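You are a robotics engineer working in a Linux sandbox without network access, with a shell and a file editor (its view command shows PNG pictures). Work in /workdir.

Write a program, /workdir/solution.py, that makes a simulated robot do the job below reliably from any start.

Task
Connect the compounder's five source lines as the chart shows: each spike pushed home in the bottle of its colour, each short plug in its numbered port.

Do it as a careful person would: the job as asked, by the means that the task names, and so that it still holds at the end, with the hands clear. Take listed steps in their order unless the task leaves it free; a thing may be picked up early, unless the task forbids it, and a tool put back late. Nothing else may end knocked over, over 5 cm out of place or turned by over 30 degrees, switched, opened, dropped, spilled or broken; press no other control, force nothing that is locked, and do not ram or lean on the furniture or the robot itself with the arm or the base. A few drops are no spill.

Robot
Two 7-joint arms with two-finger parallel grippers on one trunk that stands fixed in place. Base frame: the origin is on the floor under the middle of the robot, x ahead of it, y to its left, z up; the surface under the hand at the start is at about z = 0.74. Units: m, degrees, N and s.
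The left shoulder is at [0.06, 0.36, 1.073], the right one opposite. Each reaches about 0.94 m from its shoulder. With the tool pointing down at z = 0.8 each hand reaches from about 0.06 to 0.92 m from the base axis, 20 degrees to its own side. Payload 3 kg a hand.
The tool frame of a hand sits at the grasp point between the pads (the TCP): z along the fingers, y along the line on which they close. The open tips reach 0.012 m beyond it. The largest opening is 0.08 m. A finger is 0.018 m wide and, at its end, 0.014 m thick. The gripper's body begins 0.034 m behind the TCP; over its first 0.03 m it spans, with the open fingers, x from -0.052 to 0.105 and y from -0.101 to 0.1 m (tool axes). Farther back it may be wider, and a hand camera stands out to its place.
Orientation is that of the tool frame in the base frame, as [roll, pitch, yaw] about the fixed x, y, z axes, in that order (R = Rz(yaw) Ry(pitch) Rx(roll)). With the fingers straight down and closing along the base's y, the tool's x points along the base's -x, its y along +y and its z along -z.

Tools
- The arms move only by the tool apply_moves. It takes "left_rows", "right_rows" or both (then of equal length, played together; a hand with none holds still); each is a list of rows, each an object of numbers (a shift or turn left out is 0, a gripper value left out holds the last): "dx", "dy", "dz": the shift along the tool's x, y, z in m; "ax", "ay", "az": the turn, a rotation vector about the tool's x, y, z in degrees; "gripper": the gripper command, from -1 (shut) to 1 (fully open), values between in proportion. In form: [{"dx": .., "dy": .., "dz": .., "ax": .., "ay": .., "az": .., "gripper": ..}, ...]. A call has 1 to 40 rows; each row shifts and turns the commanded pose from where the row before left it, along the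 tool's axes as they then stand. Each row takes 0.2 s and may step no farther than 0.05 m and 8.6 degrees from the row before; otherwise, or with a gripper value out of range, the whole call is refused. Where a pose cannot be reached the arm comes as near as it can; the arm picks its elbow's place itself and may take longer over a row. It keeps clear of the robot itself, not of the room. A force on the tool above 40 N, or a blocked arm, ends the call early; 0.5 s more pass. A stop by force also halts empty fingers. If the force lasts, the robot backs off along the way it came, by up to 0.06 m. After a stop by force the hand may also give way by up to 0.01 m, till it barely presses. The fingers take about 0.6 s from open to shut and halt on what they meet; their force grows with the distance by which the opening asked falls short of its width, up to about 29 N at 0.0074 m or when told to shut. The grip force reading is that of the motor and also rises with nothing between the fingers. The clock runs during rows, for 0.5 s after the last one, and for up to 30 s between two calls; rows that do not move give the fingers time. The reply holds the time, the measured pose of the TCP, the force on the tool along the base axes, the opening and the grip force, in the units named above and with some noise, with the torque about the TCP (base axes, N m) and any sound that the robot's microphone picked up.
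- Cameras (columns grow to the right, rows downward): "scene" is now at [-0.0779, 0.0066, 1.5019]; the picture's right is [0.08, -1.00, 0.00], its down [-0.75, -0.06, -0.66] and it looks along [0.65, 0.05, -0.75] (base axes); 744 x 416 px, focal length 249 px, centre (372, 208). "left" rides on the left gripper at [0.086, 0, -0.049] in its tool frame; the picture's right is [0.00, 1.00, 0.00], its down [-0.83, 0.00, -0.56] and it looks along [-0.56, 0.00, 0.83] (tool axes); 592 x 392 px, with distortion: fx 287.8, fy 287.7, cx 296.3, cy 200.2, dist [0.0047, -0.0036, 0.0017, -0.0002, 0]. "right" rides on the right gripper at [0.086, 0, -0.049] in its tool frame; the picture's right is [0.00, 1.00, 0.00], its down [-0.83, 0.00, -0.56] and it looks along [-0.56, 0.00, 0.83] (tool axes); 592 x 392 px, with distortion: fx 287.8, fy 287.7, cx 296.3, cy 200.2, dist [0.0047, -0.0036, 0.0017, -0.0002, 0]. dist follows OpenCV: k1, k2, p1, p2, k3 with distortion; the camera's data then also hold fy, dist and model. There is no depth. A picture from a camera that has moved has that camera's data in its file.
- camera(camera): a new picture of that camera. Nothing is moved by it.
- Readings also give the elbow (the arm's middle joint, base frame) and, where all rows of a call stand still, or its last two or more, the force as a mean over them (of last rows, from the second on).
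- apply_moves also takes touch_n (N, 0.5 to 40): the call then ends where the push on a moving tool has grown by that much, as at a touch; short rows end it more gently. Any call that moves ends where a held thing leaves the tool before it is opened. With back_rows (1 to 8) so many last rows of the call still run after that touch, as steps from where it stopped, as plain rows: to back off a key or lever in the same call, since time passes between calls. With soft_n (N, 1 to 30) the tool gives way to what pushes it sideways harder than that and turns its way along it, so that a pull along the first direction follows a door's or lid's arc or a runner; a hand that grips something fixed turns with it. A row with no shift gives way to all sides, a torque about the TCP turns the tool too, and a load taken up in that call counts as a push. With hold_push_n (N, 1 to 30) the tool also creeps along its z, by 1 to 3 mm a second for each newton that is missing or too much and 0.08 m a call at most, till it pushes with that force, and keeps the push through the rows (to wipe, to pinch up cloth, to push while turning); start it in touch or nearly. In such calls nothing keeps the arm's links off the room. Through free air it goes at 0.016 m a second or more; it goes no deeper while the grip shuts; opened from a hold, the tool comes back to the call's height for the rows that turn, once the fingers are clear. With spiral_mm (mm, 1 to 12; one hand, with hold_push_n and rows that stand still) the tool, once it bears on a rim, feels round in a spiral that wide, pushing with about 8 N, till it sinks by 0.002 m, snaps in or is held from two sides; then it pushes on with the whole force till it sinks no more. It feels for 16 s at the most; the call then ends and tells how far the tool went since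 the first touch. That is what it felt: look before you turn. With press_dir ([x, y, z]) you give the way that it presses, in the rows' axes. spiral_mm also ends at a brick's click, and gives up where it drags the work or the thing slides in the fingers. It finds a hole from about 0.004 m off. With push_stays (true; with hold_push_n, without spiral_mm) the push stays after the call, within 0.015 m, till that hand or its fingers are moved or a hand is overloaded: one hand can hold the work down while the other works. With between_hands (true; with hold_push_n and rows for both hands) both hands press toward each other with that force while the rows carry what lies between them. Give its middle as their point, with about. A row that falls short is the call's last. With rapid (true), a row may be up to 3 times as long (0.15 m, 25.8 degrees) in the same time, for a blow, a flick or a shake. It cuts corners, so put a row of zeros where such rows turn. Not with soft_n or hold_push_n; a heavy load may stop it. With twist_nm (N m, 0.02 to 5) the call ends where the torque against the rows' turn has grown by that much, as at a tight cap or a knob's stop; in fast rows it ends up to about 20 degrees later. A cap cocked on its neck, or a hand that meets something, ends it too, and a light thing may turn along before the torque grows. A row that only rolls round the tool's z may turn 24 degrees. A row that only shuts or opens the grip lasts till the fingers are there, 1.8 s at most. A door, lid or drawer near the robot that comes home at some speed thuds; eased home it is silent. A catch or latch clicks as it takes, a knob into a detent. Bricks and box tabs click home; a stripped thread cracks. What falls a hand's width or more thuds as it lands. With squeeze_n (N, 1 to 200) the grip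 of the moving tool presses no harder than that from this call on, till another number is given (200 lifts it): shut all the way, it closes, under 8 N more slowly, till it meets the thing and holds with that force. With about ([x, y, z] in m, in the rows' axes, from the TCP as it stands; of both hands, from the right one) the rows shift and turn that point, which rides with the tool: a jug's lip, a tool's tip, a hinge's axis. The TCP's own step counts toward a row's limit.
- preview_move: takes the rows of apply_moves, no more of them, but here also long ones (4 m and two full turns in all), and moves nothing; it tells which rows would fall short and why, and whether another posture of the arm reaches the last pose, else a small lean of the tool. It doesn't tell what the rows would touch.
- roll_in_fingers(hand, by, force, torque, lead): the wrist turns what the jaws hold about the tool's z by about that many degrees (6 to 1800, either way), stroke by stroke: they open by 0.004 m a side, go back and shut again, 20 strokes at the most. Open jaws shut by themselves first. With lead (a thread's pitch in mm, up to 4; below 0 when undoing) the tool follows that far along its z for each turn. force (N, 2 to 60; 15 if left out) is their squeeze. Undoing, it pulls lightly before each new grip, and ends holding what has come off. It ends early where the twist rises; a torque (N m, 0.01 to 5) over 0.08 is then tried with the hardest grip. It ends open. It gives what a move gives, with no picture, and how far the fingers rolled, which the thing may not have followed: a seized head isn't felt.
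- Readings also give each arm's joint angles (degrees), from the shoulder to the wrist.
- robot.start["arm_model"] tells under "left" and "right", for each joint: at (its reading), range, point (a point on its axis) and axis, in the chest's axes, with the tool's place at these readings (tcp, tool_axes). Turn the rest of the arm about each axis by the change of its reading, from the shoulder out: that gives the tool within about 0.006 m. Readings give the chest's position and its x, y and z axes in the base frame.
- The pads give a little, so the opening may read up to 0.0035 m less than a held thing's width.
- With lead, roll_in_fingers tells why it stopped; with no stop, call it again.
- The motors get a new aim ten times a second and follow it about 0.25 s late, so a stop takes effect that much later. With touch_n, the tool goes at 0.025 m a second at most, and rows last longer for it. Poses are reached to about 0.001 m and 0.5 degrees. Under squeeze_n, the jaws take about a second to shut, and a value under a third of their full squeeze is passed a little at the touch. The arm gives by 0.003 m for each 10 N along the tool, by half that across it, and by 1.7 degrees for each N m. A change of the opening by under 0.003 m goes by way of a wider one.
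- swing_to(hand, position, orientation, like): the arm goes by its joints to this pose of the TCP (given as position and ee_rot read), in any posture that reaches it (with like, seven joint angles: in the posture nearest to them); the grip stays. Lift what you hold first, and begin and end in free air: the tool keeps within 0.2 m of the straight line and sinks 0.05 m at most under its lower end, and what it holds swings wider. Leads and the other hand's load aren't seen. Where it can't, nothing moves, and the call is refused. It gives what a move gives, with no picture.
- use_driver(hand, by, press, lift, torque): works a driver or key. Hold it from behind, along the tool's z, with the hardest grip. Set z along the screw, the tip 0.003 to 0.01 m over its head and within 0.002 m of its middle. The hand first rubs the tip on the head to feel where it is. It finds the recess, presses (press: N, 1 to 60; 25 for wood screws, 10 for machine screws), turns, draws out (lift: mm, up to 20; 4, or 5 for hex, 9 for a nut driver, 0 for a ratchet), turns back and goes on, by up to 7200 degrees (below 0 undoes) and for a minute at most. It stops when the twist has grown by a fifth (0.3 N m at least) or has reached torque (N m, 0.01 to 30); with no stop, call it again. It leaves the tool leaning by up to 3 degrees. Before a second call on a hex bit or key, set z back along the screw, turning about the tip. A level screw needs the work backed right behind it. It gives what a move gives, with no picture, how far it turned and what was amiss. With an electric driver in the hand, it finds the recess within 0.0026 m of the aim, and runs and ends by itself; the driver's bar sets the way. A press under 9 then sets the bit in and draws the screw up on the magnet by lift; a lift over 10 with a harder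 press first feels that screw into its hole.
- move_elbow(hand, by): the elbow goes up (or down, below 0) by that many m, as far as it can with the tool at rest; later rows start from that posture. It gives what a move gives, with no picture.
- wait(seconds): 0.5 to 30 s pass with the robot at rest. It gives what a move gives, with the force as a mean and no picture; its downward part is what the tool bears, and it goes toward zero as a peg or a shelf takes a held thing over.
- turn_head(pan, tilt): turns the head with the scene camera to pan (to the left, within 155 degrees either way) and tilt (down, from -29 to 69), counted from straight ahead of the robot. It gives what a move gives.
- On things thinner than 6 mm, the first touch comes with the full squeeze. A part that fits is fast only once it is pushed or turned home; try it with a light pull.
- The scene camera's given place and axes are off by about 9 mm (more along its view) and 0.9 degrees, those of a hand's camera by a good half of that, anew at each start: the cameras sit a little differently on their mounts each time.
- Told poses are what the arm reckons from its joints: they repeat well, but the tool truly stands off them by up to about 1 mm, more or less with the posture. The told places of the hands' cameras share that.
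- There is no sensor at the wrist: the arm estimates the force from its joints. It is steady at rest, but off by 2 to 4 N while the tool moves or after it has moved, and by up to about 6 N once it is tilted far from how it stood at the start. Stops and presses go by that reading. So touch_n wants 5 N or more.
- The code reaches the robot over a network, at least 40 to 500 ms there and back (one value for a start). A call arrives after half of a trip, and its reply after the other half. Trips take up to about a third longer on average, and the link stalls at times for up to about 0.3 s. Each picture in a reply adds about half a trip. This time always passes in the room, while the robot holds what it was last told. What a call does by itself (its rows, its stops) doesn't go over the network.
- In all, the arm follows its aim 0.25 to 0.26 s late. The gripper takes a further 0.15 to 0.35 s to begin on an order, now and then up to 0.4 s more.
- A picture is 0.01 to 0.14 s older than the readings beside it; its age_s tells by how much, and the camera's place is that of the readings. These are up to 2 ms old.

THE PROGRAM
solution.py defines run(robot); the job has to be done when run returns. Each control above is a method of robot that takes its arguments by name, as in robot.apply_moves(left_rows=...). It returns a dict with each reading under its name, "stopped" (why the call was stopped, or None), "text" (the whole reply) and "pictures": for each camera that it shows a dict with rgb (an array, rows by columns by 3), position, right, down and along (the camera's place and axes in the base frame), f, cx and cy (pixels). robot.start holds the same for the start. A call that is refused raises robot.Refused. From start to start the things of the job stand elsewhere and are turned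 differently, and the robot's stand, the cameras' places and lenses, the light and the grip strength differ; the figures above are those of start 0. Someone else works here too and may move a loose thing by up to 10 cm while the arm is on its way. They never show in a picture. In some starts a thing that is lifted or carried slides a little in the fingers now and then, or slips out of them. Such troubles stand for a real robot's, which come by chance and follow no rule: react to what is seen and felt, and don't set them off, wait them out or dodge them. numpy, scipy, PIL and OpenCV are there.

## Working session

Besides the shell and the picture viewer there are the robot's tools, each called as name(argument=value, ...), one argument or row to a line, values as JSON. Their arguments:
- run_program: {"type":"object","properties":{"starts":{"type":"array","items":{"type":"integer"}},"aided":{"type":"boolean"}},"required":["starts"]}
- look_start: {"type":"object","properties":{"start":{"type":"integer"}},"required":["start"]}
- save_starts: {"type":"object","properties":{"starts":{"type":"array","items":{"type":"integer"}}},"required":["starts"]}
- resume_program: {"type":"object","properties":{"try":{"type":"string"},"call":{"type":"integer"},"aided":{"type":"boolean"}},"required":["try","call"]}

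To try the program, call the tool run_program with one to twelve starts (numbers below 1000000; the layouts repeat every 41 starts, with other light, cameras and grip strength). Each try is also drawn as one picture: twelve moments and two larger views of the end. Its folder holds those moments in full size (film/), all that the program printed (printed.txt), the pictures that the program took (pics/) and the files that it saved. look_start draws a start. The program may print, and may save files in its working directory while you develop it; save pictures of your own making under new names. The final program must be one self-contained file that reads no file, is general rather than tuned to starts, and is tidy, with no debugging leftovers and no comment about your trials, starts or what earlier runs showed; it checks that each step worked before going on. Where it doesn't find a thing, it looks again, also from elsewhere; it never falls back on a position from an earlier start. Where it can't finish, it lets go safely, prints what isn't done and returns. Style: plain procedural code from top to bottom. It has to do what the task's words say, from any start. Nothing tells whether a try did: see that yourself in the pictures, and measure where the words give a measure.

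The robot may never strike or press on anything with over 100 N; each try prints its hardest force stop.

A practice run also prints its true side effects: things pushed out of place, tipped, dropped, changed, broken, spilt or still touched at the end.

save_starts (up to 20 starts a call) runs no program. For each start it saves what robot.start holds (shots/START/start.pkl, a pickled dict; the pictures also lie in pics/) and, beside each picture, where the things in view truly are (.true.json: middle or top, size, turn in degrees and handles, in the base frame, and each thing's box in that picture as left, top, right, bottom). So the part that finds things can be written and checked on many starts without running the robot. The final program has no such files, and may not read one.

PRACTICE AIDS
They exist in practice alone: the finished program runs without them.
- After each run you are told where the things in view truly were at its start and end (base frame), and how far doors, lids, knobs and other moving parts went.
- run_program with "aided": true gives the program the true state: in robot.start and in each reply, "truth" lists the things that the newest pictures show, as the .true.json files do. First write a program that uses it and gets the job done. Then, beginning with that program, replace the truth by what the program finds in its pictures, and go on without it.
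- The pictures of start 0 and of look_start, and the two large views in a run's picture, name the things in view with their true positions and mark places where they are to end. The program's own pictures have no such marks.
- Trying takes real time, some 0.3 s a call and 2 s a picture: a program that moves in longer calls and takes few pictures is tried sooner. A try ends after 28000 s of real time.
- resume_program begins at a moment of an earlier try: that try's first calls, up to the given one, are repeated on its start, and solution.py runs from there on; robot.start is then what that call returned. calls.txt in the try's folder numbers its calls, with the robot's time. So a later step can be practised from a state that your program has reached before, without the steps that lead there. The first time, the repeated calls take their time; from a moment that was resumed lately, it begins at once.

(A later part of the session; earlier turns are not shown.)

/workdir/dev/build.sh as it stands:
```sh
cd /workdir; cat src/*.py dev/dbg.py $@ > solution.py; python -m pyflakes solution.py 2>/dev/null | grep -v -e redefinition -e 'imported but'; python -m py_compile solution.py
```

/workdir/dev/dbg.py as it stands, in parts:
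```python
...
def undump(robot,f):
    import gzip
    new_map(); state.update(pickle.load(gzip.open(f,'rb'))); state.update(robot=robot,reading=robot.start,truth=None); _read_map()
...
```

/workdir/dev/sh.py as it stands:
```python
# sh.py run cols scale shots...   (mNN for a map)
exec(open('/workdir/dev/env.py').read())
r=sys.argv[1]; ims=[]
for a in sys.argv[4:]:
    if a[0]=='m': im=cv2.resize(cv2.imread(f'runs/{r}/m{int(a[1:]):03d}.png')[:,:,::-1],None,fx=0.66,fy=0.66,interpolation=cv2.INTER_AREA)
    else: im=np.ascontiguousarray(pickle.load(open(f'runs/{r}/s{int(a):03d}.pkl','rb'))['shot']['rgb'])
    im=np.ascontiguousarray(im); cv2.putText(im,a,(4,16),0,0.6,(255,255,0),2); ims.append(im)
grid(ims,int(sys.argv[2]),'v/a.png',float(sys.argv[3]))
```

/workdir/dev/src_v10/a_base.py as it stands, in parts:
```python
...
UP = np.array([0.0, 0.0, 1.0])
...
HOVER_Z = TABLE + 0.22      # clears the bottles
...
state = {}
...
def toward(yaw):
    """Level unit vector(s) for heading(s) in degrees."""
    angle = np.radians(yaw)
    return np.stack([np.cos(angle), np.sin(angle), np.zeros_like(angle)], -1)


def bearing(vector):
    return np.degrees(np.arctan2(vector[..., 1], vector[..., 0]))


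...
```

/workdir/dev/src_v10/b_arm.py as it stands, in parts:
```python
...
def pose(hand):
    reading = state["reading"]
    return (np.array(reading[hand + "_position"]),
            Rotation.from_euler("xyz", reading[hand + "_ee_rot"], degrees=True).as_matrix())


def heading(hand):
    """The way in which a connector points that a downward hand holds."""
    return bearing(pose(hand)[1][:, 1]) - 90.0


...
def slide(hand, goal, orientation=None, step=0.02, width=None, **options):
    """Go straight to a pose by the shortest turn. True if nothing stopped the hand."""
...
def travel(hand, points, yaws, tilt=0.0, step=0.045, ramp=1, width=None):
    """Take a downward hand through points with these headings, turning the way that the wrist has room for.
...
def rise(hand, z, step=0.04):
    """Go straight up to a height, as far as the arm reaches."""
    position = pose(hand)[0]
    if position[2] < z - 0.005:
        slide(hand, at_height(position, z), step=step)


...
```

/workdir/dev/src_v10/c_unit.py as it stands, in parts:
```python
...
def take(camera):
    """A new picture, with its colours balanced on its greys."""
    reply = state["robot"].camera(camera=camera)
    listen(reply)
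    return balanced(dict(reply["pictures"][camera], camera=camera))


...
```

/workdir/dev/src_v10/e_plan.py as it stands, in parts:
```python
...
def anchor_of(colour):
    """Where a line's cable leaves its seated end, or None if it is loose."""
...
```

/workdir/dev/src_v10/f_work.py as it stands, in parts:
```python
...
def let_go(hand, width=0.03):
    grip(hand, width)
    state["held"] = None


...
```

View /workdir/v/a.png

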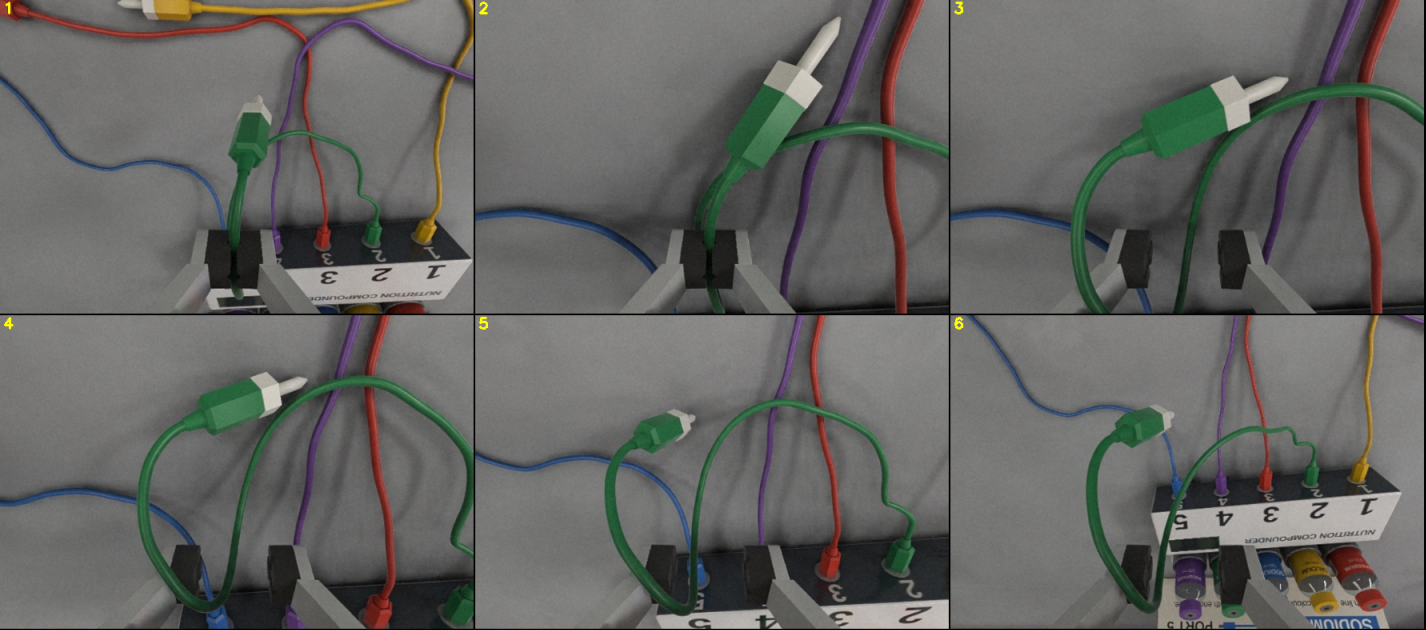

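```bash
cd /workdir; cat > dev/e37.py <<'E'
def run(robot):
    undump(robot,'/workdir/runs/060_start108/d0576.pkz'); colour='green'; hand='right'; state['held']='cable'; state['hand']=hand
    source=pose(hand)[0]
    overhead,finish,yaw=np.array([0.41,0.02,0.8937]),np.array([0.4637,0.02,0.77]),360.0
    lifted = source + 0.08 * UP + 0.03 * toward(bearing(anchor_of(colour) - source))
    travel(hand, np.array([lifted, overhead]), np.array([heading(hand), yaw]), step=0.02, ramp=4)
    route = np.array([overhead - 0.075 * UP, finish + 0.024 * UP])
    travel(hand, route, np.full(2, yaw), step=0.02, ramp=3)
    take(hand)
    let_go(hand)
    take(hand)
    rise(hand,HOVER_Z); take(hand)
E
sh dev/build.sh dev/e37.py
```

```text
(no output)
```

resume_program(
  try="060_start108",
  call=257,
)

```text
start 108: the program ran to its end; ended at 604 s after 7 calls; force stops 0; side effects: sl green line is still touched; picture: runs/062_start108/film.png
truly, at the start (base frame, m): red source line middle [0.704, -0.196, 0.743]; red line spike middle [0.831, -0.162, 0.747], turned -85.0 degrees; red line plug middle [0.833, -0.206, 0.746], turned -85.0 degrees; yellow source line middle [0.519, 0.471, 0.743]; yellow line spike middle [0.65, 0.481, 0.747], turned -95.0 degrees; yellow line plug middle [0.643, 0.438, 0.746], turned -95.0 degrees; blue source line middle [0.628, -0.273, 0.743]; blue line spike middle [0.759, -0.275, 0.747], turned -101.0 degrees; blue line plug middle [0.748, -0.318, 0.746], turned -101.0 degrees; green source line middle [0.657, -0.047, 0.743]; green line spike middle [0.778, -0.099, 0.747], turned -123.0 degrees; green line plug middle [0.751, -0.135, 0.746], turned -123.0 degrees; purple source line middle [0.573, 0.381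, 0.743]; purple line spike middle [0.704, 0.374, 0.747], turned -103.0 degrees; purple line plug middle [0.691, 0.331, 0.746], turned -103.0 degrees; potassium bottle middle [0.672, 0.249, 0.814], turned -83.0 degrees
truly, at the end (base frame, m): red source line middle [0.386, 0.028, 0.749]; red line spike middle [0.317, -0.168, 0.747], turned -17.0 degrees; red line plug middle [0.554, 0.12, 0.771], turned 97.0 degrees; yellow source line middle [0.371, 0.151, 0.749]; yellow line spike middle [0.322, -0.042, 0.747], turned -3.0 degrees; yellow line plug middle [0.541, 0.233, 0.771], turned 97.0 degrees; blue source line middle [0.435, -0.125, 0.747]; blue line spike middle [0.293, -0.286, 0.747], turned 145.0 degrees; blue line plug middle [0.567, 0.007, 0.771], turned -83.0 degrees; green source line middle [0.465, 0.061, 0.867]; green line spike middle [0.419, 0.002, 0.898], turned 56.0 degrees; green line plug middle [0.547, 0.176, 0.771], turned 96.0 degrees; purple source line middle [0.399, 0.121, 0.75]; purple line spike middle [0.394, 0.308, 0.747], turned -12.0 degrees; purple line plug middle [0.56, 0.063, 0.771], turned -84.0 degrees; nutrition compounder middle [0.642, 0.13, 0.771], turned -83.0 degrees
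```

```bash
cd /workdir; python dev/sh.py 062_start108 3 0.8 1 2 3
```

```text
(no output)
```

View /workdir/v/a.png

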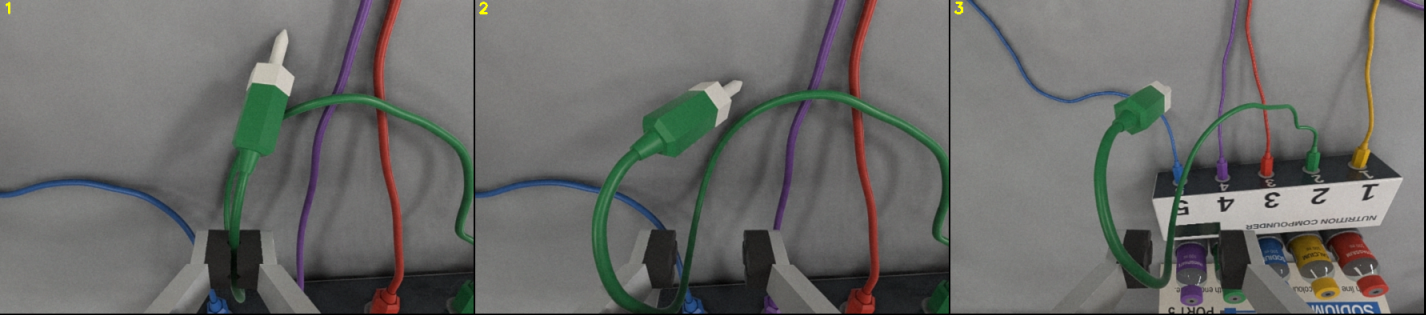

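```bash
cd /workdir; cat > dev/e37.py <<'E'
def run(robot):
    undump(robot,'/workdir/runs/060_start108/d0576.pkz'); colour='green'; hand='right'; state['held']='cable'; state['hand']=hand
    source=pose(hand)[0]
    overhead,finish,yaw=np.array([0.41,0.02,0.8937]),np.array([0.4637,0.02,0.77]),360.0
    lifted = source + 0.08 * UP + 0.03 * toward(bearing(anchor_of(colour) - source))
    travel(hand, np.array([lifted, overhead]), np.array([heading(hand), yaw]), step=0.02, ramp=4)
    route = np.array([overhead - 0.075 * UP, finish + 0.024 * UP, finish])
    travel(hand, route, np.full(3, yaw), step=0.02, ramp=3)
    let_go(hand)
    take(hand)
    slide(hand,finish+0.01*UP+0.045*toward(bearing(overhead-finish)))
    take(hand)
    rise(hand,HOVER_Z); take(hand)
E
sh dev/build.sh dev/e37.py
```

```text
(no output)
```

resume_program(
  try="060_start108",
  call=257,
)

```text
start 108: the program ran to its end; ended at 605 s after 8 calls; force stops 0; side effects: sl green line is still touched; picture: runs/063_start108/film.png
truly, at the start (base frame, m): red source line middle [0.704, -0.196, 0.743]; red line spike middle [0.831, -0.162, 0.747], turned -85.0 degrees; red line plug middle [0.833, -0.206, 0.746], turned -85.0 degrees; yellow source line middle [0.519, 0.471, 0.743]; yellow line spike middle [0.65, 0.481, 0.747], turned -95.0 degrees; yellow line plug middle [0.643, 0.438, 0.746], turned -95.0 degrees; blue source line middle [0.628, -0.273, 0.743]; blue line spike middle [0.759, -0.275, 0.747], turned -101.0 degrees; blue line plug middle [0.748, -0.318, 0.746], turned -101.0 degrees; green source line middle [0.657, -0.047, 0.743]; green line spike middle [0.778, -0.099, 0.747], turned -123.0 degrees; green line plug middle [0.751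, -0.135, 0.746], turned -123.0 degrees; purple source line middle [0.573, 0.381, 0.743]; purple line spike middle [0.704, 0.374, 0.747], turned -103.0 degrees; purple line plug middle [0.691, 0.331, 0.746], turned -103.0 degrees; potassium bottle middle [0.672, 0.249, 0.814], turned -83.0 degrees
truly, at the end (base frame, m): red source line middle [0.386, 0.028, 0.749]; red line spike middle [0.317, -0.168, 0.747], turned -17.0 degrees; red line plug middle [0.554, 0.12, 0.771], turned 97.0 degrees; yellow source line middle [0.371, 0.151, 0.749]; yellow line spike middle [0.322, -0.042, 0.747], turned -3.0 degrees; yellow line plug middle [0.541, 0.233, 0.771], turned 97.0 degrees; blue source line middle [0.435, -0.125, 0.747]; blue line spike middle [0.293, -0.286, 0.747], turned 145.0 degrees; blue line plug middle [0.567, 0.007, 0.771], turned -83.0 degrees; green source line middle [0.44, 0.063, 0.871]; green line spike middle [0.377, 0.002, 0.894], turned 61.0 degrees; green line plug middle [0.547, 0.176, 0.771], turned 97.0 degrees; purple source line middle [0.399, 0.121, 0.75]; purple line spike middle [0.394, 0.308, 0.747], turned -12.0 degrees; purple line plug middle [0.56, 0.063, 0.771], turned -84.0 degrees; nutrition compounder middle [0.642, 0.13, 0.771], turned -83.0 degrees
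```

```bash
cd /workdir; python dev/sh.py 063_start108 3 0.8 1 2 3
```

```text
(no output)
```

View /workdir/v/a.png

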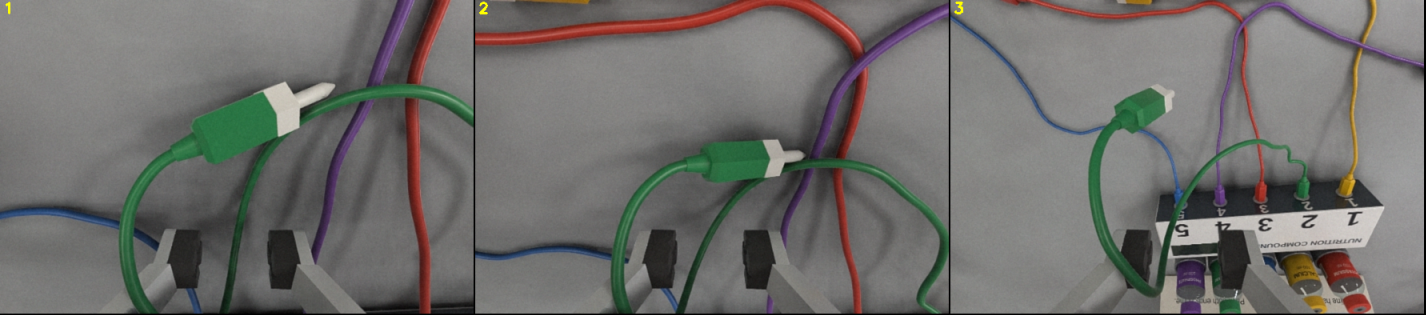

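```bash
cd /workdir; python - <<'E'
s=open('dev/e37.py').read()
a=s.index('    let_go(hand)')
s=s[:a]+'''    let_go(hand,0.08)
    take(hand)
    slide(hand,finish+0.04*UP,step=0.01)
    take(hand)
    rise(hand,HOVER_Z); take(hand)
'''
open('dev/e37.py','w').write(s)
E
sh dev/build.sh dev/e37.py
```

```text
(no output)
```

resume_program(
  try="060_start108",
  call=257,
)

```text
start 108: the program ran to its end; ended at 606 s after 8 calls; force stops 0; side effects: sl green line is still touched; picture: runs/064_start108/film.png
truly, at the start (base frame, m): red source line middle [0.704, -0.196, 0.743]; red line spike middle [0.831, -0.162, 0.747], turned -85.0 degrees; red line plug middle [0.833, -0.206, 0.746], turned -85.0 degrees; yellow source line middle [0.519, 0.471, 0.743]; yellow line spike middle [0.65, 0.481, 0.747], turned -95.0 degrees; yellow line plug middle [0.643, 0.438, 0.746], turned -95.0 degrees; blue source line middle [0.628, -0.273, 0.743]; blue line spike middle [0.759, -0.275, 0.747], turned -101.0 degrees; blue line plug middle [0.748, -0.318, 0.746], turned -101.0 degrees; green source line middle [0.657, -0.047, 0.743]; green line spike middle [0.778, -0.099, 0.747], turned -123.0 degrees; green line plug middle [0.751, -0.135, 0.746], turned -123.0 degrees; purple source line middle [0.573, 0.381, 0.743]; purple line spike middle [0.704, 0.374, 0.747], turned -103.0 degrees; purple line plug middle [0.691, 0.331, 0.746], turned -103.0 degrees; potassium bottle middle [0.672, 0.249, 0.814], turned -83.0 degrees
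truly, at the end (base frame, m): red source line middle [0.386, 0.028, 0.749]; red line spike middle [0.317, -0.168, 0.747], turned -17.0 degrees; red line plug middle [0.554, 0.12, 0.771], turned 97.0 degrees; yellow source line middle [0.371, 0.151, 0.749]; yellow line spike middle [0.322, -0.042, 0.747], turned -3.0 degrees; yellow line plug middle [0.541, 0.233, 0.771], turned 97.0 degrees; blue source line middle [0.435, -0.125, 0.747]; blue line spike middle [0.293, -0.286, 0.747], turned 145.0 degrees; blue line plug middle [0.567, 0.007, 0.771], turned -83.0 degrees; green source line middle [0.466, 0.047, 0.871]; green line spike middle [0.425, -0.018, 0.875], turned 79.0 degrees; green line plug middle [0.547, 0.176, 0.771], turned 98.0 degrees; purple source line middle [0.399, 0.121, 0.75]; purple line spike middle [0.394, 0.308, 0.747], turned -12.0 degrees; purple line plug middle [0.56, 0.063, 0.771], turned -84.0 degrees; nutrition compounder middle [0.642, 0.13, 0.771], turned -83.0 degrees
```

```bash
cd /workdir; python dev/sh.py 064_start108 3 0.8 1 2 3
```

```text
(no output)
```

View /workdir/v/a.png

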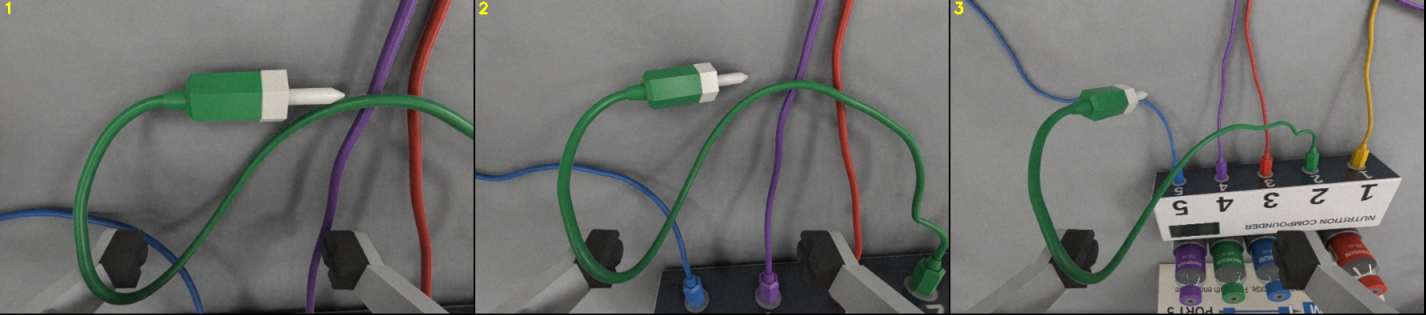

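```bash
cd /workdir; sh dev/build.sh; tail -3 solution.py
```

```text
def line_up(shot,kind):
    u=state['unit']; _line_up(shot,kind)
    if state['unit'] is not u: log('   LINED UP',kind,(np.array(in_frame(u,state['unit']))*1e3).round(1))
```

run_program(
  starts=[153,116,115,117,118,120,122,125,127,129,130,131],
)

```text
start 153: the program ran to its end; ended at 1158 s after 525 calls; force stops 0; side effects: none; picture: runs/065_start153/film.png
truly, at the start (base frame, m): red source line middle [0.636, -0.179, 0.743]; red line spike middle [0.774, -0.199, 0.747], turned -110.0 degrees; red line plug middle [0.741, -0.237, 0.746], turned -97.0 degrees; yellow source line middle [0.653, 0.326, 0.743]; yellow line spike middle [0.762, 0.4, 0.747], turned -66.0 degrees; yellow line plug middle [0.778, 0.358, 0.746], turned -66.0 degrees; blue source line middle [0.567, -0.251, 0.743]; blue line spike middle [0.687, -0.305, 0.747], turned -125.0 degrees; blue line plug middle [0.66, -0.34, 0.746], turned -124.0 degrees; green source line middle [0.561, -0.149, 0.744]; green line spike middle [0.685, -0.107, 0.747], turned -80.0 degrees; green line plug middle [0.689, -0.151, 0.747], turned -84.0 degrees; purple source line middle [0.765, 0.262, 0.743]; purple line spike middle [0.888, 0.296, 0.747], turned -77.0 degrees; purple line plug middle [0.895, 0.252, 0.746], turned -77.0 degrees; phosphate bottle middle [0.765, -0.033, 0.814], turned -95.0 degrees
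truly, at the end (base frame, m): red source line middle [0.68, 0.17, 0.834]; red line spike middle [0.784, 0.195, 0.872], turned 95.0 degrees; red line plug middle [0.642, 0.092, 0.772], turned -96.0 degrees; yellow source line middle [0.679, 0.188, 0.867]; yellow line spike middle [0.779, 0.138, 0.872], turned -87.0 degrees; yellow line plug middle [0.651, 0.205, 0.771], turned 85.0 degrees; blue source line middle [0.677, 0.076, 0.839]; blue line spike middle [0.775, 0.081, 0.872], turned -88.0 degrees; blue line plug middle [0.633, -0.022, 0.772], turned -95.0 degrees; green source line middle [0.692, 0.042, 0.824]; green line spike middle [0.77, 0.024, 0.872], turned 86.0 degrees; green line plug middle [0.647, 0.148, 0.771], turned -94.0 degrees; purple source line middle [0.68, -0.049, 0.835]; purple line spike middle [0.765, -0.033, 0.872], turned 82.0 degrees; purple line plug middle [0.637, 0.035, 0.772], turned -94.0 degrees; pump drive middle [0.465, -0.79, 0.811], turned -90.0 degrees
Setback: there is no free place for the red line.

start 116: the program ran to its end; ended at 1283 s after 582 calls; force stops 0; side effects: none; picture: runs/065_start116/film.png
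truly, at the start (base frame, m): red source line middle [0.623, -0.218, 0.743]; red line spike middle [0.747, -0.261, 0.747], turned -119.0 degrees; red line plug middle [0.724, -0.298, 0.746], turned -119.0 degrees; yellow source line middle [0.511, 0.355, 0.743]; yellow line spike middle [0.64, 0.334, 0.747], turned -109.0 degrees; yellow line plug middle [0.624, 0.293, 0.746], turned -109.0 degrees; blue source line middle [0.485, -0.358, 0.743]; blue line spike middle [0.616, -0.368, 0.747], turned -104.0 degrees; blue line plug middle [0.603, -0.41, 0.746], turned -104.0 degrees; green source line middle [0.68, -0.12, 0.743]; green line spike middle [0.812, -0.122, 0.747], turned -101.0 degrees; green line plug middle [0.801, -0.165, 0.746], turned -101.0 degrees; purple source line middle [0.582, 0.243, 0.743]; purple line spike middle [0.711, 0.267, 0.747], turned -89.0 degrees; purple line plug middle [0.709, 0.223, 0.746], turned -89.0 degrees; potassium bottle middle [0.657, 0.155, 0.814], turned -78.0 degrees
truly, at the end (base frame, m): red source line middle [0.551, 0.103, 0.828]; red line spike middle [0.65, 0.114, 0.872], turned 79.0 degrees; red line plug middle [0.501, 0.022, 0.771], turned -99.0 degrees; yellow source line middle [0.533, 0.111, 0.855]; yellow line spike middle [0.641, 0.059, 0.872], turned -98.0 degrees; yellow line plug middle [0.518, 0.134, 0.771], turned 81.0 degrees; blue source line middle [0.537, 0.008, 0.829]; blue line spike middle [0.632, 0.002, 0.872], turned 72.0 degrees; blue line plug middle [0.482, -0.09, 0.772], turned -100.0 degrees; green source line middle [0.537, 0.008, 0.85]; green line spike middle [0.624, -0.055, 0.872], turned 53.0 degrees; green line plug middle [0.509, 0.078, 0.771], turned -95.0 degrees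; purple source line middle [0.533, -0.117, 0.821]; purple line spike middle [0.614, -0.111, 0.872], turned 69.0 degrees; purple line plug middle [0.492, -0.035, 0.771], turned 82.0 degrees; pump drive middle [0.415, -0.84, 0.811], turned -90.0 degrees

start 115: the program ran to its end; ended at 993 s after 421 calls; force stops 1, the hardest at 40 N; side effects: none; picture: runs/065_start115/film.png
truly, at the start (base frame, m): red source line middle [0.8, -0.246, 0.743]; red line spike middle [0.898, -0.158, 0.747], turned -58.0 degrees; red line plug middle [0.919, -0.197, 0.746], turned -58.0 degrees; yellow source line middle [0.772, 0.367, 0.745]; yellow line spike middle [0.89, 0.421, 0.747], turned -74.0 degrees; yellow line plug middle [0.9, 0.378, 0.746], turned -74.0 degrees; blue source line middle [0.594, -0.356, 0.743]; blue line spike middle [0.699, -0.277, 0.747], turned -63.0 degrees; blue line plug middle [0.716, -0.318, 0.746], turned -63.0 degrees; green source line middle [0.702, -0.103, 0.743]; green line spike middle [0.833, -0.091, 0.747], turned -95.0 degrees; green line plug middle [0.827, -0.135, 0.746], turned -95.0 degrees; purple source line middle [0.651, 0.404, 0.743]; purple line spike middle [0.781, 0.384, 0.747], turned -109.0 degrees; phosphate bottle middle [0.796, 0.008, 0.814], turned -96.0 degrees; magnesium bottle middle [0.801, 0.065, 0.814], turned -96.0 degrees
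truly, at the end (base frame, m): red source line middle [0.717, 0.221, 0.846]; red line spike middle [0.818, 0.235, 0.872], turned 103.0 degrees; red line plug middle [0.675, 0.135, 0.771], turned -96.0 degrees; yellow source line middle [0.742, 0.185, 0.832]; yellow line spike middle [0.812, 0.178, 0.872], turned 99.0 degrees; yellow line plug middle [0.686, 0.248, 0.772], turned -95.0 degrees; blue source line middle [0.713, 0.086, 0.85]; blue line spike middle [0.807, 0.122, 0.872], turned 92.0 degrees; blue line plug middle [0.664, 0.021, 0.771], turned -95.0 degrees; green source line middle [0.713, 0.089, 0.828]; green line spike middle [0.802, 0.065, 0.872], turned 143.0 degrees; green line plug middle [0.681, 0.191, 0.772], turned 85.0 degrees; purple source line middle [0.714, -0.003, 0.833]; purple line spike middle [0.796, 0.008, 0.872], turned 83.0 degrees; purple line plug middle [0.67, 0.078, 0.772], turned -95.0 degrees; pump drive middle [0.465, -0.74, 0.811], turned -90.0 degrees

start 117: the program ran to its end; ended at 878 s after 396 calls; force stops 1, the hardest at 40 N; side effects: none; picture: runs/065_start117/film.png
truly, at the start (base frame, m): red source line middle [0.672, -0.069, 0.743]; red line spike middle [0.803, -0.069, 0.747], turned -100.0 degrees; red line plug middle [0.793, -0.112, 0.746], turned -101.0 degrees; yellow source line middle [0.551, 0.485, 0.743]; yellow line spike middle [0.682, 0.493, 0.747], turned -96.0 degrees; yellow line plug middle [0.675, 0.449, 0.746], turned -96.0 degrees; blue source line middle [0.66, -0.142, 0.744]; blue line spike middle [0.788, -0.162, 0.747], turned -106.0 degrees; blue line plug middle [0.775, -0.203, 0.746], turned -108.0 degrees; green source line middle [0.601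, -0.081, 0.744]; green line spike middle [0.736, -0.08, 0.747], turned -96.0 degrees; green line plug middle [0.72, -0.108, 0.747], turned -88.0 degrees; purple source line middle [0.494, 0.385, 0.743]; purple line spike middle [0.624, 0.364, 0.747], turned -109.0 degrees; purple line plug middle [0.607, 0.323, 0.746], turned -109.0 degrees; potassium bottle middle [0.725, 0.24, 0.814], turned -96.0 degrees
truly, at the end (base frame, m): red source line middle [0.652, 0.225, 0.834]; red line spike middle [0.726, 0.24, 0.872], turned -89.0 degrees; red line plug middle [0.582, 0.141, 0.772], turned 83.0 degrees; yellow source line middle [0.635, 0.262, 0.864]; yellow line spike middle [0.719, 0.183, 0.872], turned -94.0 degrees; yellow line plug middle [0.594, 0.254, 0.771], turned 84.0 degrees; blue source line middle [0.614, 0.098, 0.849]; blue line spike middle [0.713, 0.126, 0.872], turned 93.0 degrees; blue line plug middle [0.57, 0.027, 0.771], turned -96.0 degrees; green source line middle [0.631, 0.102, 0.838]; green line spike middle [0.707, 0.07, 0.872], turned 84.0 degrees; green line plug middle [0.588, 0.197, 0.772], turned -96.0 degrees; purple source line middle [0.62, 0.002, 0.833]; purple line spike middle [0.702, 0.013, 0.872], turned 83.0 degrees; purple line plug middle [0.576, 0.084, 0.772], turned -96.0 degrees; pump drive middle [0.415, -0.74, 0.811], turned -90.0 degrees

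start 118: the program ran to its end; ended at 1481 s after 769 calls; force stops 0; side effects: none; picture: runs/065_start118/film.png
truly, at the start (base frame, m): red source line middle [0.69, -0.359, 0.744]; red line spike middle [0.818, -0.325, 0.747], turned -88.0 degrees; red line plug middle [0.818, -0.369, 0.746], turned -88.0 degrees; yellow source line middle [0.596, 0.349, 0.743]; yellow line spike middle [0.714, 0.291, 0.747], turned -126.0 degrees; yellow line plug middle [0.687, 0.257, 0.746], turned -126.0 degrees; blue source line middle [0.548, -0.413, 0.743]; blue line spike middle [0.673, -0.374, 0.747], turned -82.0 degrees; blue line plug middle [0.677, -0.418, 0.746], turned -82.0 degrees; green source line middle [0.599, -0.231, 0.743]; green line spike middle [0.725, -0.27, 0.747], turned -117.0 degrees; green line plug middle [0.702, -0.308, 0.746], turned -117.0 degrees; purple source line middle [0.621, 0.167, 0.743]; purple line spike middle [0.746, 0.208, 0.747], turned -81.0 degrees; purple line plug middle [0.75, 0.164, 0.746], turned -81.0 degrees; potassium bottle middle [0.738, 0.06, 0.814], turned -83.0 degrees
truly, at the end (base frame, m): red source line middle [0.652, 0.006, 0.85]; red line spike middle [0.738, 0.06, 0.872], turned 101.0 degrees; red line plug middle [0.62, -0.069, 0.771], turned -84.0 degrees; blue source line middle [0.65, -0.094, 0.839]; blue line spike middle [0.752, -0.053, 0.872], turned 97.0 degrees; blue line plug middle [0.633, -0.182, 0.772], turned -84.0 degrees; green source line middle [0.667, -0.098, 0.831]; green line spike middle [0.759, -0.11, 0.872], turned 91.0 degrees; green line plug middle [0.613, -0.012, 0.772], turned -83.0 degrees; purple source line middle [0.687, -0.195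, 0.833]; purple line spike middle [0.765, -0.166, 0.872], turned 90.0 degrees; purple line plug middle [0.626, -0.125, 0.772], turned -83.0 degrees; pump rotor middle [0.455, -0.792, 0.759], turned -70.0 degrees; rotor disc middle [0.435, -0.702, 0.744], turned -80.0 degrees; pump roller middle [0.365, -0.738, 0.75], turned 90.0 degrees; pump roller middle [0.365, -0.8, 0.75], turned 90.0 degrees
Setback: the yellow line cannot be taken where it lies.
Setback: there is no room to draw the yellow line away.
Setback: there is no room to draw the yellow line away.
Setback: the yellow line cannot be taken where it lies.
Setback: the yellow line cannot be taken where it lies.
Setback: the right hand was stopped on its way.
Setback: the yellow line cannot be taken where it lies.
Setback: the yellow line cannot be taken where it lies.
Setback: the yellow line cannot be taken where it lies.
Setback: the yellow line cannot be taken where it lies.
Not done: the yellow plug is not seated.
Not done: the yellow spike is not seated.

start 120: the program ran to its end; ended at 1196 s after 560 calls; force stops 0; side effects: none; picture: runs/065_start120/film.png
truly, at the start (base frame, m): red source line middle [0.757, -0.124, 0.764]; red line spike middle [0.831, -0.2, 0.747], turned -119.0 degrees; red line plug middle [0.807, -0.237, 0.746], turned -119.0 degrees; yellow source line middle [0.64, 0.394, 0.743]; yellow line spike middle [0.76, 0.447, 0.747], turned -76.0 degrees; yellow line plug middle [0.768, 0.403, 0.746], turned -76.0 degrees; blue source line middle [0.652, -0.359, 0.743]; blue line spike middle [0.765, -0.292, 0.747], turned -69.0 degrees; blue line plug middle [0.778, -0.334, 0.746], turned -69.0 degrees; green source line middle [0.638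, -0.18, 0.743]; green line spike middle [0.766, -0.149, 0.747], turned -87.0 degrees; green line plug middle [0.766, -0.194, 0.746], turned -87.0 degrees; purple source line middle [0.561, 0.29, 0.743]; purple line spike middle [0.687, 0.327, 0.747], turned -83.0 degrees; purple line plug middle [0.689, 0.283, 0.746], turned -83.0 degrees; potassium bottle middle [0.762, 0.187, 0.814], turned -100.0 degrees
truly, at the end (base frame, m): red source line middle [0.681, 0.178, 0.84]; red line spike middle [0.762, 0.186, 0.874], turned 75.0 degrees; red line plug middle [0.611, 0.098, 0.771], turned -102.0 degrees; yellow source line middle [0.68, 0.223, 0.873]; yellow line spike middle [0.752, 0.13, 0.872], turned -92.0 degrees; yellow line plug middle [0.631, 0.21, 0.772], turned 80.0 degrees; blue source line middle [0.655, 0.077, 0.833]; blue line spike middle [0.743, 0.074, 0.872], turned -89.0 degrees; blue line plug middle [0.592, -0.015, 0.772], turned -100.0 degrees; green source line middle [0.661, 0.052, 0.833]; green line spike middle [0.733, 0.018, 0.872], turned 67.0 degrees; green line plug middle [0.621, 0.153, 0.772], turned -99.0 degrees; purple source line middle [0.636, -0.047, 0.823]; purple line spike middle [0.722, -0.038, 0.872], turned -131.0 degrees; purple line plug middle [0.602, 0.041, 0.771], turned 80.0 degrees; pump drive middle [0.415, -0.79, 0.811], turned -90.0 degrees
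Setback: the red line cannot be taken where it lies.

start 122: the program ran to its end; ended at 1153 s after 545 calls; force stops 0; side effects: none; picture: runs/065_start122/film.png
truly, at the start (base frame, m): red source line middle [0.718, -0.185, 0.743]; red line spike middle [0.847, -0.161, 0.747], turned -89.0 degrees; red line plug middle [0.845, -0.205, 0.746], turned -89.0 degrees; yellow source line middle [0.716, 0.451, 0.743]; yellow line spike middle [0.844, 0.425, 0.747], turned -111.0 degrees; yellow line plug middle [0.826, 0.385, 0.746], turned -111.0 degrees; blue source line middle [0.592, -0.29, 0.743]; blue line spike middle [0.709, -0.349, 0.747], turned -127.0 degrees; blue line plug middle [0.68, -0.383, 0.746], turned -127.0 degrees; green source line middle [0.579, -0.144, 0.743]; green line spike middle [0.709, -0.122, 0.747], turned -90.0 degrees; green line plug middle [0.706, -0.167, 0.747], turned -92.0 degrees; purple source line middle [0.575, 0.364, 0.743]; purple line spike middle [0.699, 0.321, 0.747], turned -119.0 degrees; purple line plug middle [0.676, 0.283, 0.746], turned -119.0 degrees; potassium bottle middle [0.757, 0.18, 0.814], turned -99.0 degrees
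truly, at the end (base frame, m): red source line middle [0.662, 0.19, 0.842]; red line spike middle [0.757, 0.18, 0.872], turned -87.0 degrees; red line plug middle [0.609, 0.088, 0.772], turned 80.0 degrees; yellow source line middle [0.678, 0.186, 0.848]; yellow line spike middle [0.749, 0.123, 0.872], turned -94.0 degrees; yellow line plug middle [0.626, 0.201, 0.771], turned -99.0 degrees; blue source line middle [0.641, 0.04, 0.852]; blue line spike middle [0.74, 0.068, 0.872], turned 89.0 degrees; blue line plug middle [0.591, -0.025, 0.771], turned -99.0 degrees; green source line middle [0.639, 0.058, 0.84]; green line spike middle [0.731, 0.011, 0.872], turned -105.0 degrees; green line plug middle [0.618, 0.144, 0.772], turned -99.0 degrees; purple source line middle [0.64, -0.052, 0.828]; purple line spike middle [0.722, -0.045, 0.872], turned 140.0 degrees; purple line plug middle [0.6, 0.032, 0.771], turned 81.0 degrees; pump drive middle [0.415, -0.79, 0.811], turned -90.0 degrees
Not done: the yellow spike is not seated.

start 125: the program ran to its end; ended at 1114 s after 493 calls; force stops 1, the hardest at 40 N; side effects: none; picture: runs/065_start125/film.png
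truly, at the start (base frame, m): red source line middle [0.776, -0.177, 0.743]; red line spike middle [0.906, -0.156, 0.747], turned -91.0 degrees; red line plug middle [0.903, -0.2, 0.746], turned -91.0 degrees; yellow source line middle [0.63, 0.45, 0.744]; yellow line spike middle [0.756, 0.493, 0.747], turned -79.0 degrees; yellow line plug middle [0.755, 0.46, 0.746], turned -76.0 degrees; blue source line middle [0.736, -0.354, 0.743]; blue line spike middle [0.844, -0.279, 0.747], turned -65.0 degrees; blue line plug middle [0.86, -0.32, 0.746], turned -65.0 degrees; green source line middle [0.626, -0.128, 0.743]; green line spike middle [0.745, -0.071, 0.747], turned -74.0 degrees; green line plug middle [0.754, -0.114, 0.746], turned -74.0 degrees; purple source line middle [0.671, 0.385, 0.744]; purple line spike middle [0.8, 0.371, 0.747], turned -105.0 degrees; phosphate bottle middle [0.783, 0.019, 0.814], turned -88.0 degrees; magnesium bottle middle [0.781, 0.076, 0.814], turned -88.0 degrees
truly, at the end (base frame, m): red source line middle [0.704, 0.223, 0.834]; red line spike middle [0.776, 0.247, 0.872], turned -88.0 degrees; red line plug middle [0.647, 0.129, 0.772], turned 92.0 degrees; yellow source line middle [0.702, 0.204, 0.834]; yellow line spike middle [0.778, 0.19, 0.872], turned 97.0 degrees; yellow line plug middle [0.643, 0.242, 0.771], turned -88.0 degrees; blue source line middle [0.677, 0.1, 0.832]; blue line spike middle [0.779, 0.133, 0.872], turned 91.0 degrees; blue line plug middle [0.65, 0.015, 0.771], turned -89.0 degrees; green source line middle [0.682, 0.102, 0.829]; green line spike middle [0.781, 0.075, 0.872], turned -77.0 degrees; green line plug middle [0.645, 0.185, 0.771], turned 92.0 degrees; purple source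 line middle [0.703, -0.008, 0.824]; purple line spike middle [0.783, 0.019, 0.872], turned 92.0 degrees; purple line plug middle [0.649, 0.071, 0.771], turned 92.0 degrees; pump drive middle [0.515, -0.74, 0.811], turned -90.0 degrees

start 127: the program ran to its end; ended at 1339 s after 537 calls; force stops 1, the hardest at 40 N; side effects: none; picture: runs/065_start127/film.png
truly, at the start (base frame, m): red source line middle [0.746, -0.236, 0.744]; red line spike middle [0.876, -0.206, 0.747], turned -107.0 degrees; red line plug middle [0.861, -0.248, 0.746], turned -107.0 degrees; yellow source line middle [0.606, 0.399, 0.743]; yellow line spike middle [0.735, 0.374, 0.747], turned -111.0 degrees; yellow line plug middle [0.717, 0.334, 0.746], turned -111.0 degrees; blue source line middle [0.707, -0.301, 0.743]; blue line spike middle [0.833, -0.337, 0.747], turned -116.0 degrees; blue line plug middle [0.811, -0.376, 0.746], turned -116.0 degrees; green source line middle [0.608, -0.192, 0.743]; green line spike middle [0.738, -0.175, 0.747], turned -93.0 degrees; green line plug middle [0.734, -0.219, 0.746], turned -93.0 degrees; purple source line middle [0.505, 0.251, 0.743]; purple line spike middle [0.635, 0.271, 0.747], turned -91.0 degrees; purple line plug middle [0.631, 0.227, 0.746], turned -91.0 degrees; potassium bottle middle [0.69, 0.154, 0.814], turned -74.0 degrees
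truly, at the end (base frame, m): red source line middle [0.651, 0.065, 0.847]; red line spike middle [0.69, 0.153, 0.872], turned 101.0 degrees; yellow source line middle [0.593, 0.081, 0.856]; yellow line spike middle [0.706, 0.098, 0.872], turned -65.0 degrees; blue source line middle [0.623, -0.023, 0.85]; blue line spike middle [0.721, 0.044, 0.872], turned 98.0 degrees; green source line middle [0.652, -0.014, 0.835]; green line spike middle [0.738, -0.011, 0.872], turned 94.0 degrees; purple source line middle [0.675, -0.044, 0.835]; purple line spike middle [0.753, -0.066, 0.872], turned -56.0 degrees; pump drive middle [0.415, -0.84, 0.811], turned -90.0 degrees; pump rotor middle [0.455, -0.692, 0.759], turned -70.0 degrees; pump roller middle [0.365, -0.7, 0.75], turned 90.0 degrees; pump leaflet middle [0.669, -0.84, 0.873], turned -90.0 degrees; pump roller middle [0.365, -0.638, 0.75], turned 90.0 degrees; pump roller middle [0.303, -0.7, 0.75], turned 90.0 degrees
Setback: the fingers did not close on the blue cable.

start 129: the program ran to its end; ended at 932 s after 402 calls; force stops 0; side effects: none; picture: runs/065_start129/film.png
truly, at the start (base frame, m): red source line middle [0.522, -0.324, 0.743]; red line spike middle [0.638, -0.263, 0.747], turned -72.0 degrees; red line plug middle [0.649, -0.306, 0.746], turned -72.0 degrees; yellow source line middle [0.548, 0.333, 0.744]; yellow line spike middle [0.675, 0.365, 0.747], turned -85.0 degrees; yellow line plug middle [0.676, 0.327, 0.747], turned -86.0 degrees; blue source line middle [0.7, -0.423, 0.743]; blue line spike middle [0.799, -0.337, 0.747], turned -59.0 degrees; blue line plug middle [0.82, -0.376, 0.746], turned -59.0 degrees; green source line middle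 [0.628, -0.2, 0.743]; green line spike middle [0.756, -0.175, 0.747], turned -89.0 degrees; green line plug middle [0.755, -0.219, 0.746], turned -89.0 degrees; purple source line middle [0.607, 0.296, 0.743]; purple line spike middle [0.738, 0.274, 0.747], turned -110.0 degrees; purple line plug middle [0.717, 0.236, 0.746], turned -103.0 degrees; potassium bottle middle [0.738, 0.152, 0.814], turned -82.0 degrees
truly, at the end (base frame, m): red source line middle [0.652, 0.095, 0.851]; red line spike middle [0.738, 0.152, 0.872], turned 103.0 degrees; red line plug middle [0.622, 0.021, 0.771], turned -83.0 degrees; yellow source line middle [0.622, 0.128, 0.885]; yellow line spike middle [0.746, 0.096, 0.872], turned -75.0 degrees; yellow line plug middle [0.607, 0.134, 0.772], turned 98.0 degrees; blue source line middle [0.688, -0.025, 0.84]; blue line spike middle [0.754, 0.039, 0.872], turned -83.0 degrees; blue line plug middle [0.638, -0.092, 0.771], turned 97.0 degrees; green source line middle [0.672, -0.004, 0.83]; green line spike middle [0.762, -0.017, 0.872], turned 98.0 degrees; green line plug middle [0.615, 0.078, 0.772], turned -82.0 degrees; purple source line middle [0.692, -0.104, 0.833]; purple line spike middle [0.769, -0.073, 0.872], turned 90.0 degrees; purple line plug middle [0.63, -0.035, 0.772], turned -82.0 degrees; pump drive middle [0.415, -0.84, 0.811], turned -90.0 degrees

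start 130: the program ran to its end; ended at 1073 s after 448 calls; force stops 0; side effects: none; picture: runs/065_start130/film.png
truly, at the start (base frame, m): red source line middle [0.538, -0.347, 0.743]; red line spike middle [0.648, -0.275, 0.747], turned -67.0 degrees; red line plug middle [0.663, -0.317, 0.746], turned -67.0 degrees; yellow source line middle [0.735, 0.354, 0.743]; yellow line spike middle [0.851, 0.292, 0.747], turned -128.0 degrees; yellow line plug middle [0.822, 0.259, 0.746], turned -128.0 degrees; blue source line middle [0.504, -0.423, 0.743]; blue line spike middle [0.625, -0.373, 0.747], turned -77.0 degrees; blue line plug middle [0.633, -0.417, 0.746], turned -77.0 degrees; green source line middle [0.624, -0.189, 0.743]; green line spike middle [0.755, -0.175, 0.747], turned -94.0 degrees; green line plug middle [0.75, -0.218, 0.746], turned -94.0 degrees; purple source line middle [0.643, 0.202, 0.743]; purple line spike middle [0.744, 0.286, 0.747], turned -60.0 degrees; purple line plug middle [0.763, 0.247, 0.746], turned -60.0 degrees; potassium bottle middle [0.725, 0.13, 0.814], turned -92.0 degrees
truly, at the end (base frame, m): red source line middle [0.653, 0.108, 0.835]; red line spike middle [0.725, 0.13, 0.872], turned -92.0 degrees; red line plug middle [0.589, 0.021, 0.772], turned 88.0 degrees; yellow source line middle [0.615, 0.078, 0.84]; yellow line spike middle [0.723, 0.073, 0.872], turned -90.0 degrees; yellow line plug middle [0.593, 0.135, 0.771], turned 88.0 degrees; blue source line middle [0.633, 0.001, 0.84]; blue line spike middle [0.721, 0.016, 0.872], turned -101.0 degrees; blue line plug middle [0.585, -0.093, 0.772], turned -92.0 degrees; green source line middle [0.651, 0.019, 0.837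]; green line spike middle [0.719, -0.041, 0.872], turned 100.0 degrees; green line plug middle [0.591, 0.077, 0.772], turned 89.0 degrees; purple source line middle [0.653, -0.075, 0.837]; purple line spike middle [0.718, -0.098, 0.872], turned -93.0 degrees; purple line plug middle [0.587, -0.036, 0.772], turned 88.0 degrees; pump drive middle [0.415, -0.84, 0.811], turned -90.0 degrees

start 131: the program ran to its end; ended at 1553 s after 721 calls; force stops 1, the hardest at 40 N; side effects: none; picture: runs/065_start131/film.png
truly, at the start (base frame, m): red source line middle [0.636, -0.206, 0.743]; red line spike middle [0.757, -0.156, 0.747], turned -77.0 degrees; red line plug middle [0.764, -0.199, 0.746], turned -77.0 degrees; yellow source line middle [0.616, 0.527, 0.743]; yellow line spike middle [0.738, 0.48, 0.747], turned -121.0 degrees; yellow line plug middle [0.714, 0.443, 0.746], turned -121.0 degrees; blue source line middle [0.716, -0.366, 0.743]; blue line spike middle [0.807, -0.272, 0.747], turned -54.0 degrees; blue line plug middle [0.831, -0.309, 0.746], turned -54.0 degrees; green source line middle [0.614, -0.079, 0.743]; green line spike middle [0.745, -0.068, 0.747], turned -95.0 degrees; green line plug middle [0.739, -0.112, 0.746], turned -95.0 degrees; purple source line middle [0.481, 0.388, 0.743]; purple line spike middle [0.608, 0.354, 0.747], turned -115.0 degrees; purple line plug middle [0.587, 0.315, 0.746], turned -115.0 degrees; potassium bottle middle [0.693, 0.23, 0.814], turned -89.0 degrees
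truly, at the end (base frame, m): red source line middle [0.599, 0.19, 0.848]; red line spike middle [0.693, 0.23, 0.872], turned 93.0 degrees; red line plug middle [0.563, 0.113, 0.771], turned -89.0 degrees; yellow source line middle [0.595, 0.188, 0.837]; yellow line spike middle [0.694, 0.173, 0.872], turned -124.0 degrees; yellow line plug middle [0.56, 0.227, 0.772], turned -89.0 degrees; blue source line middle [0.595, 0.083, 0.831]; blue line spike middle [0.696, 0.116, 0.872], turned 90.0 degrees; blue line plug middle [0.566, -0.001, 0.771], turned -89.0 degrees; green source line middle [0.621, 0.105, 0.832]; green line spike middle [0.697, 0.059, 0.872], turned -86.0 degrees; green line plug middle [0.562, 0.169, 0.772], turned 94.0 degrees; purple source line middle [0.619, -0.019, 0.833]; purple line spike middle [0.699, 0.002, 0.872], turned 90.0 degrees; purple line plug middle [0.565, 0.056, 0.772], turned -88.0 degrees; pump drive middle [0.415, -0.74, 0.811], turned -90.0 degrees
Setback: a finger came down on something beside the green cable.
```

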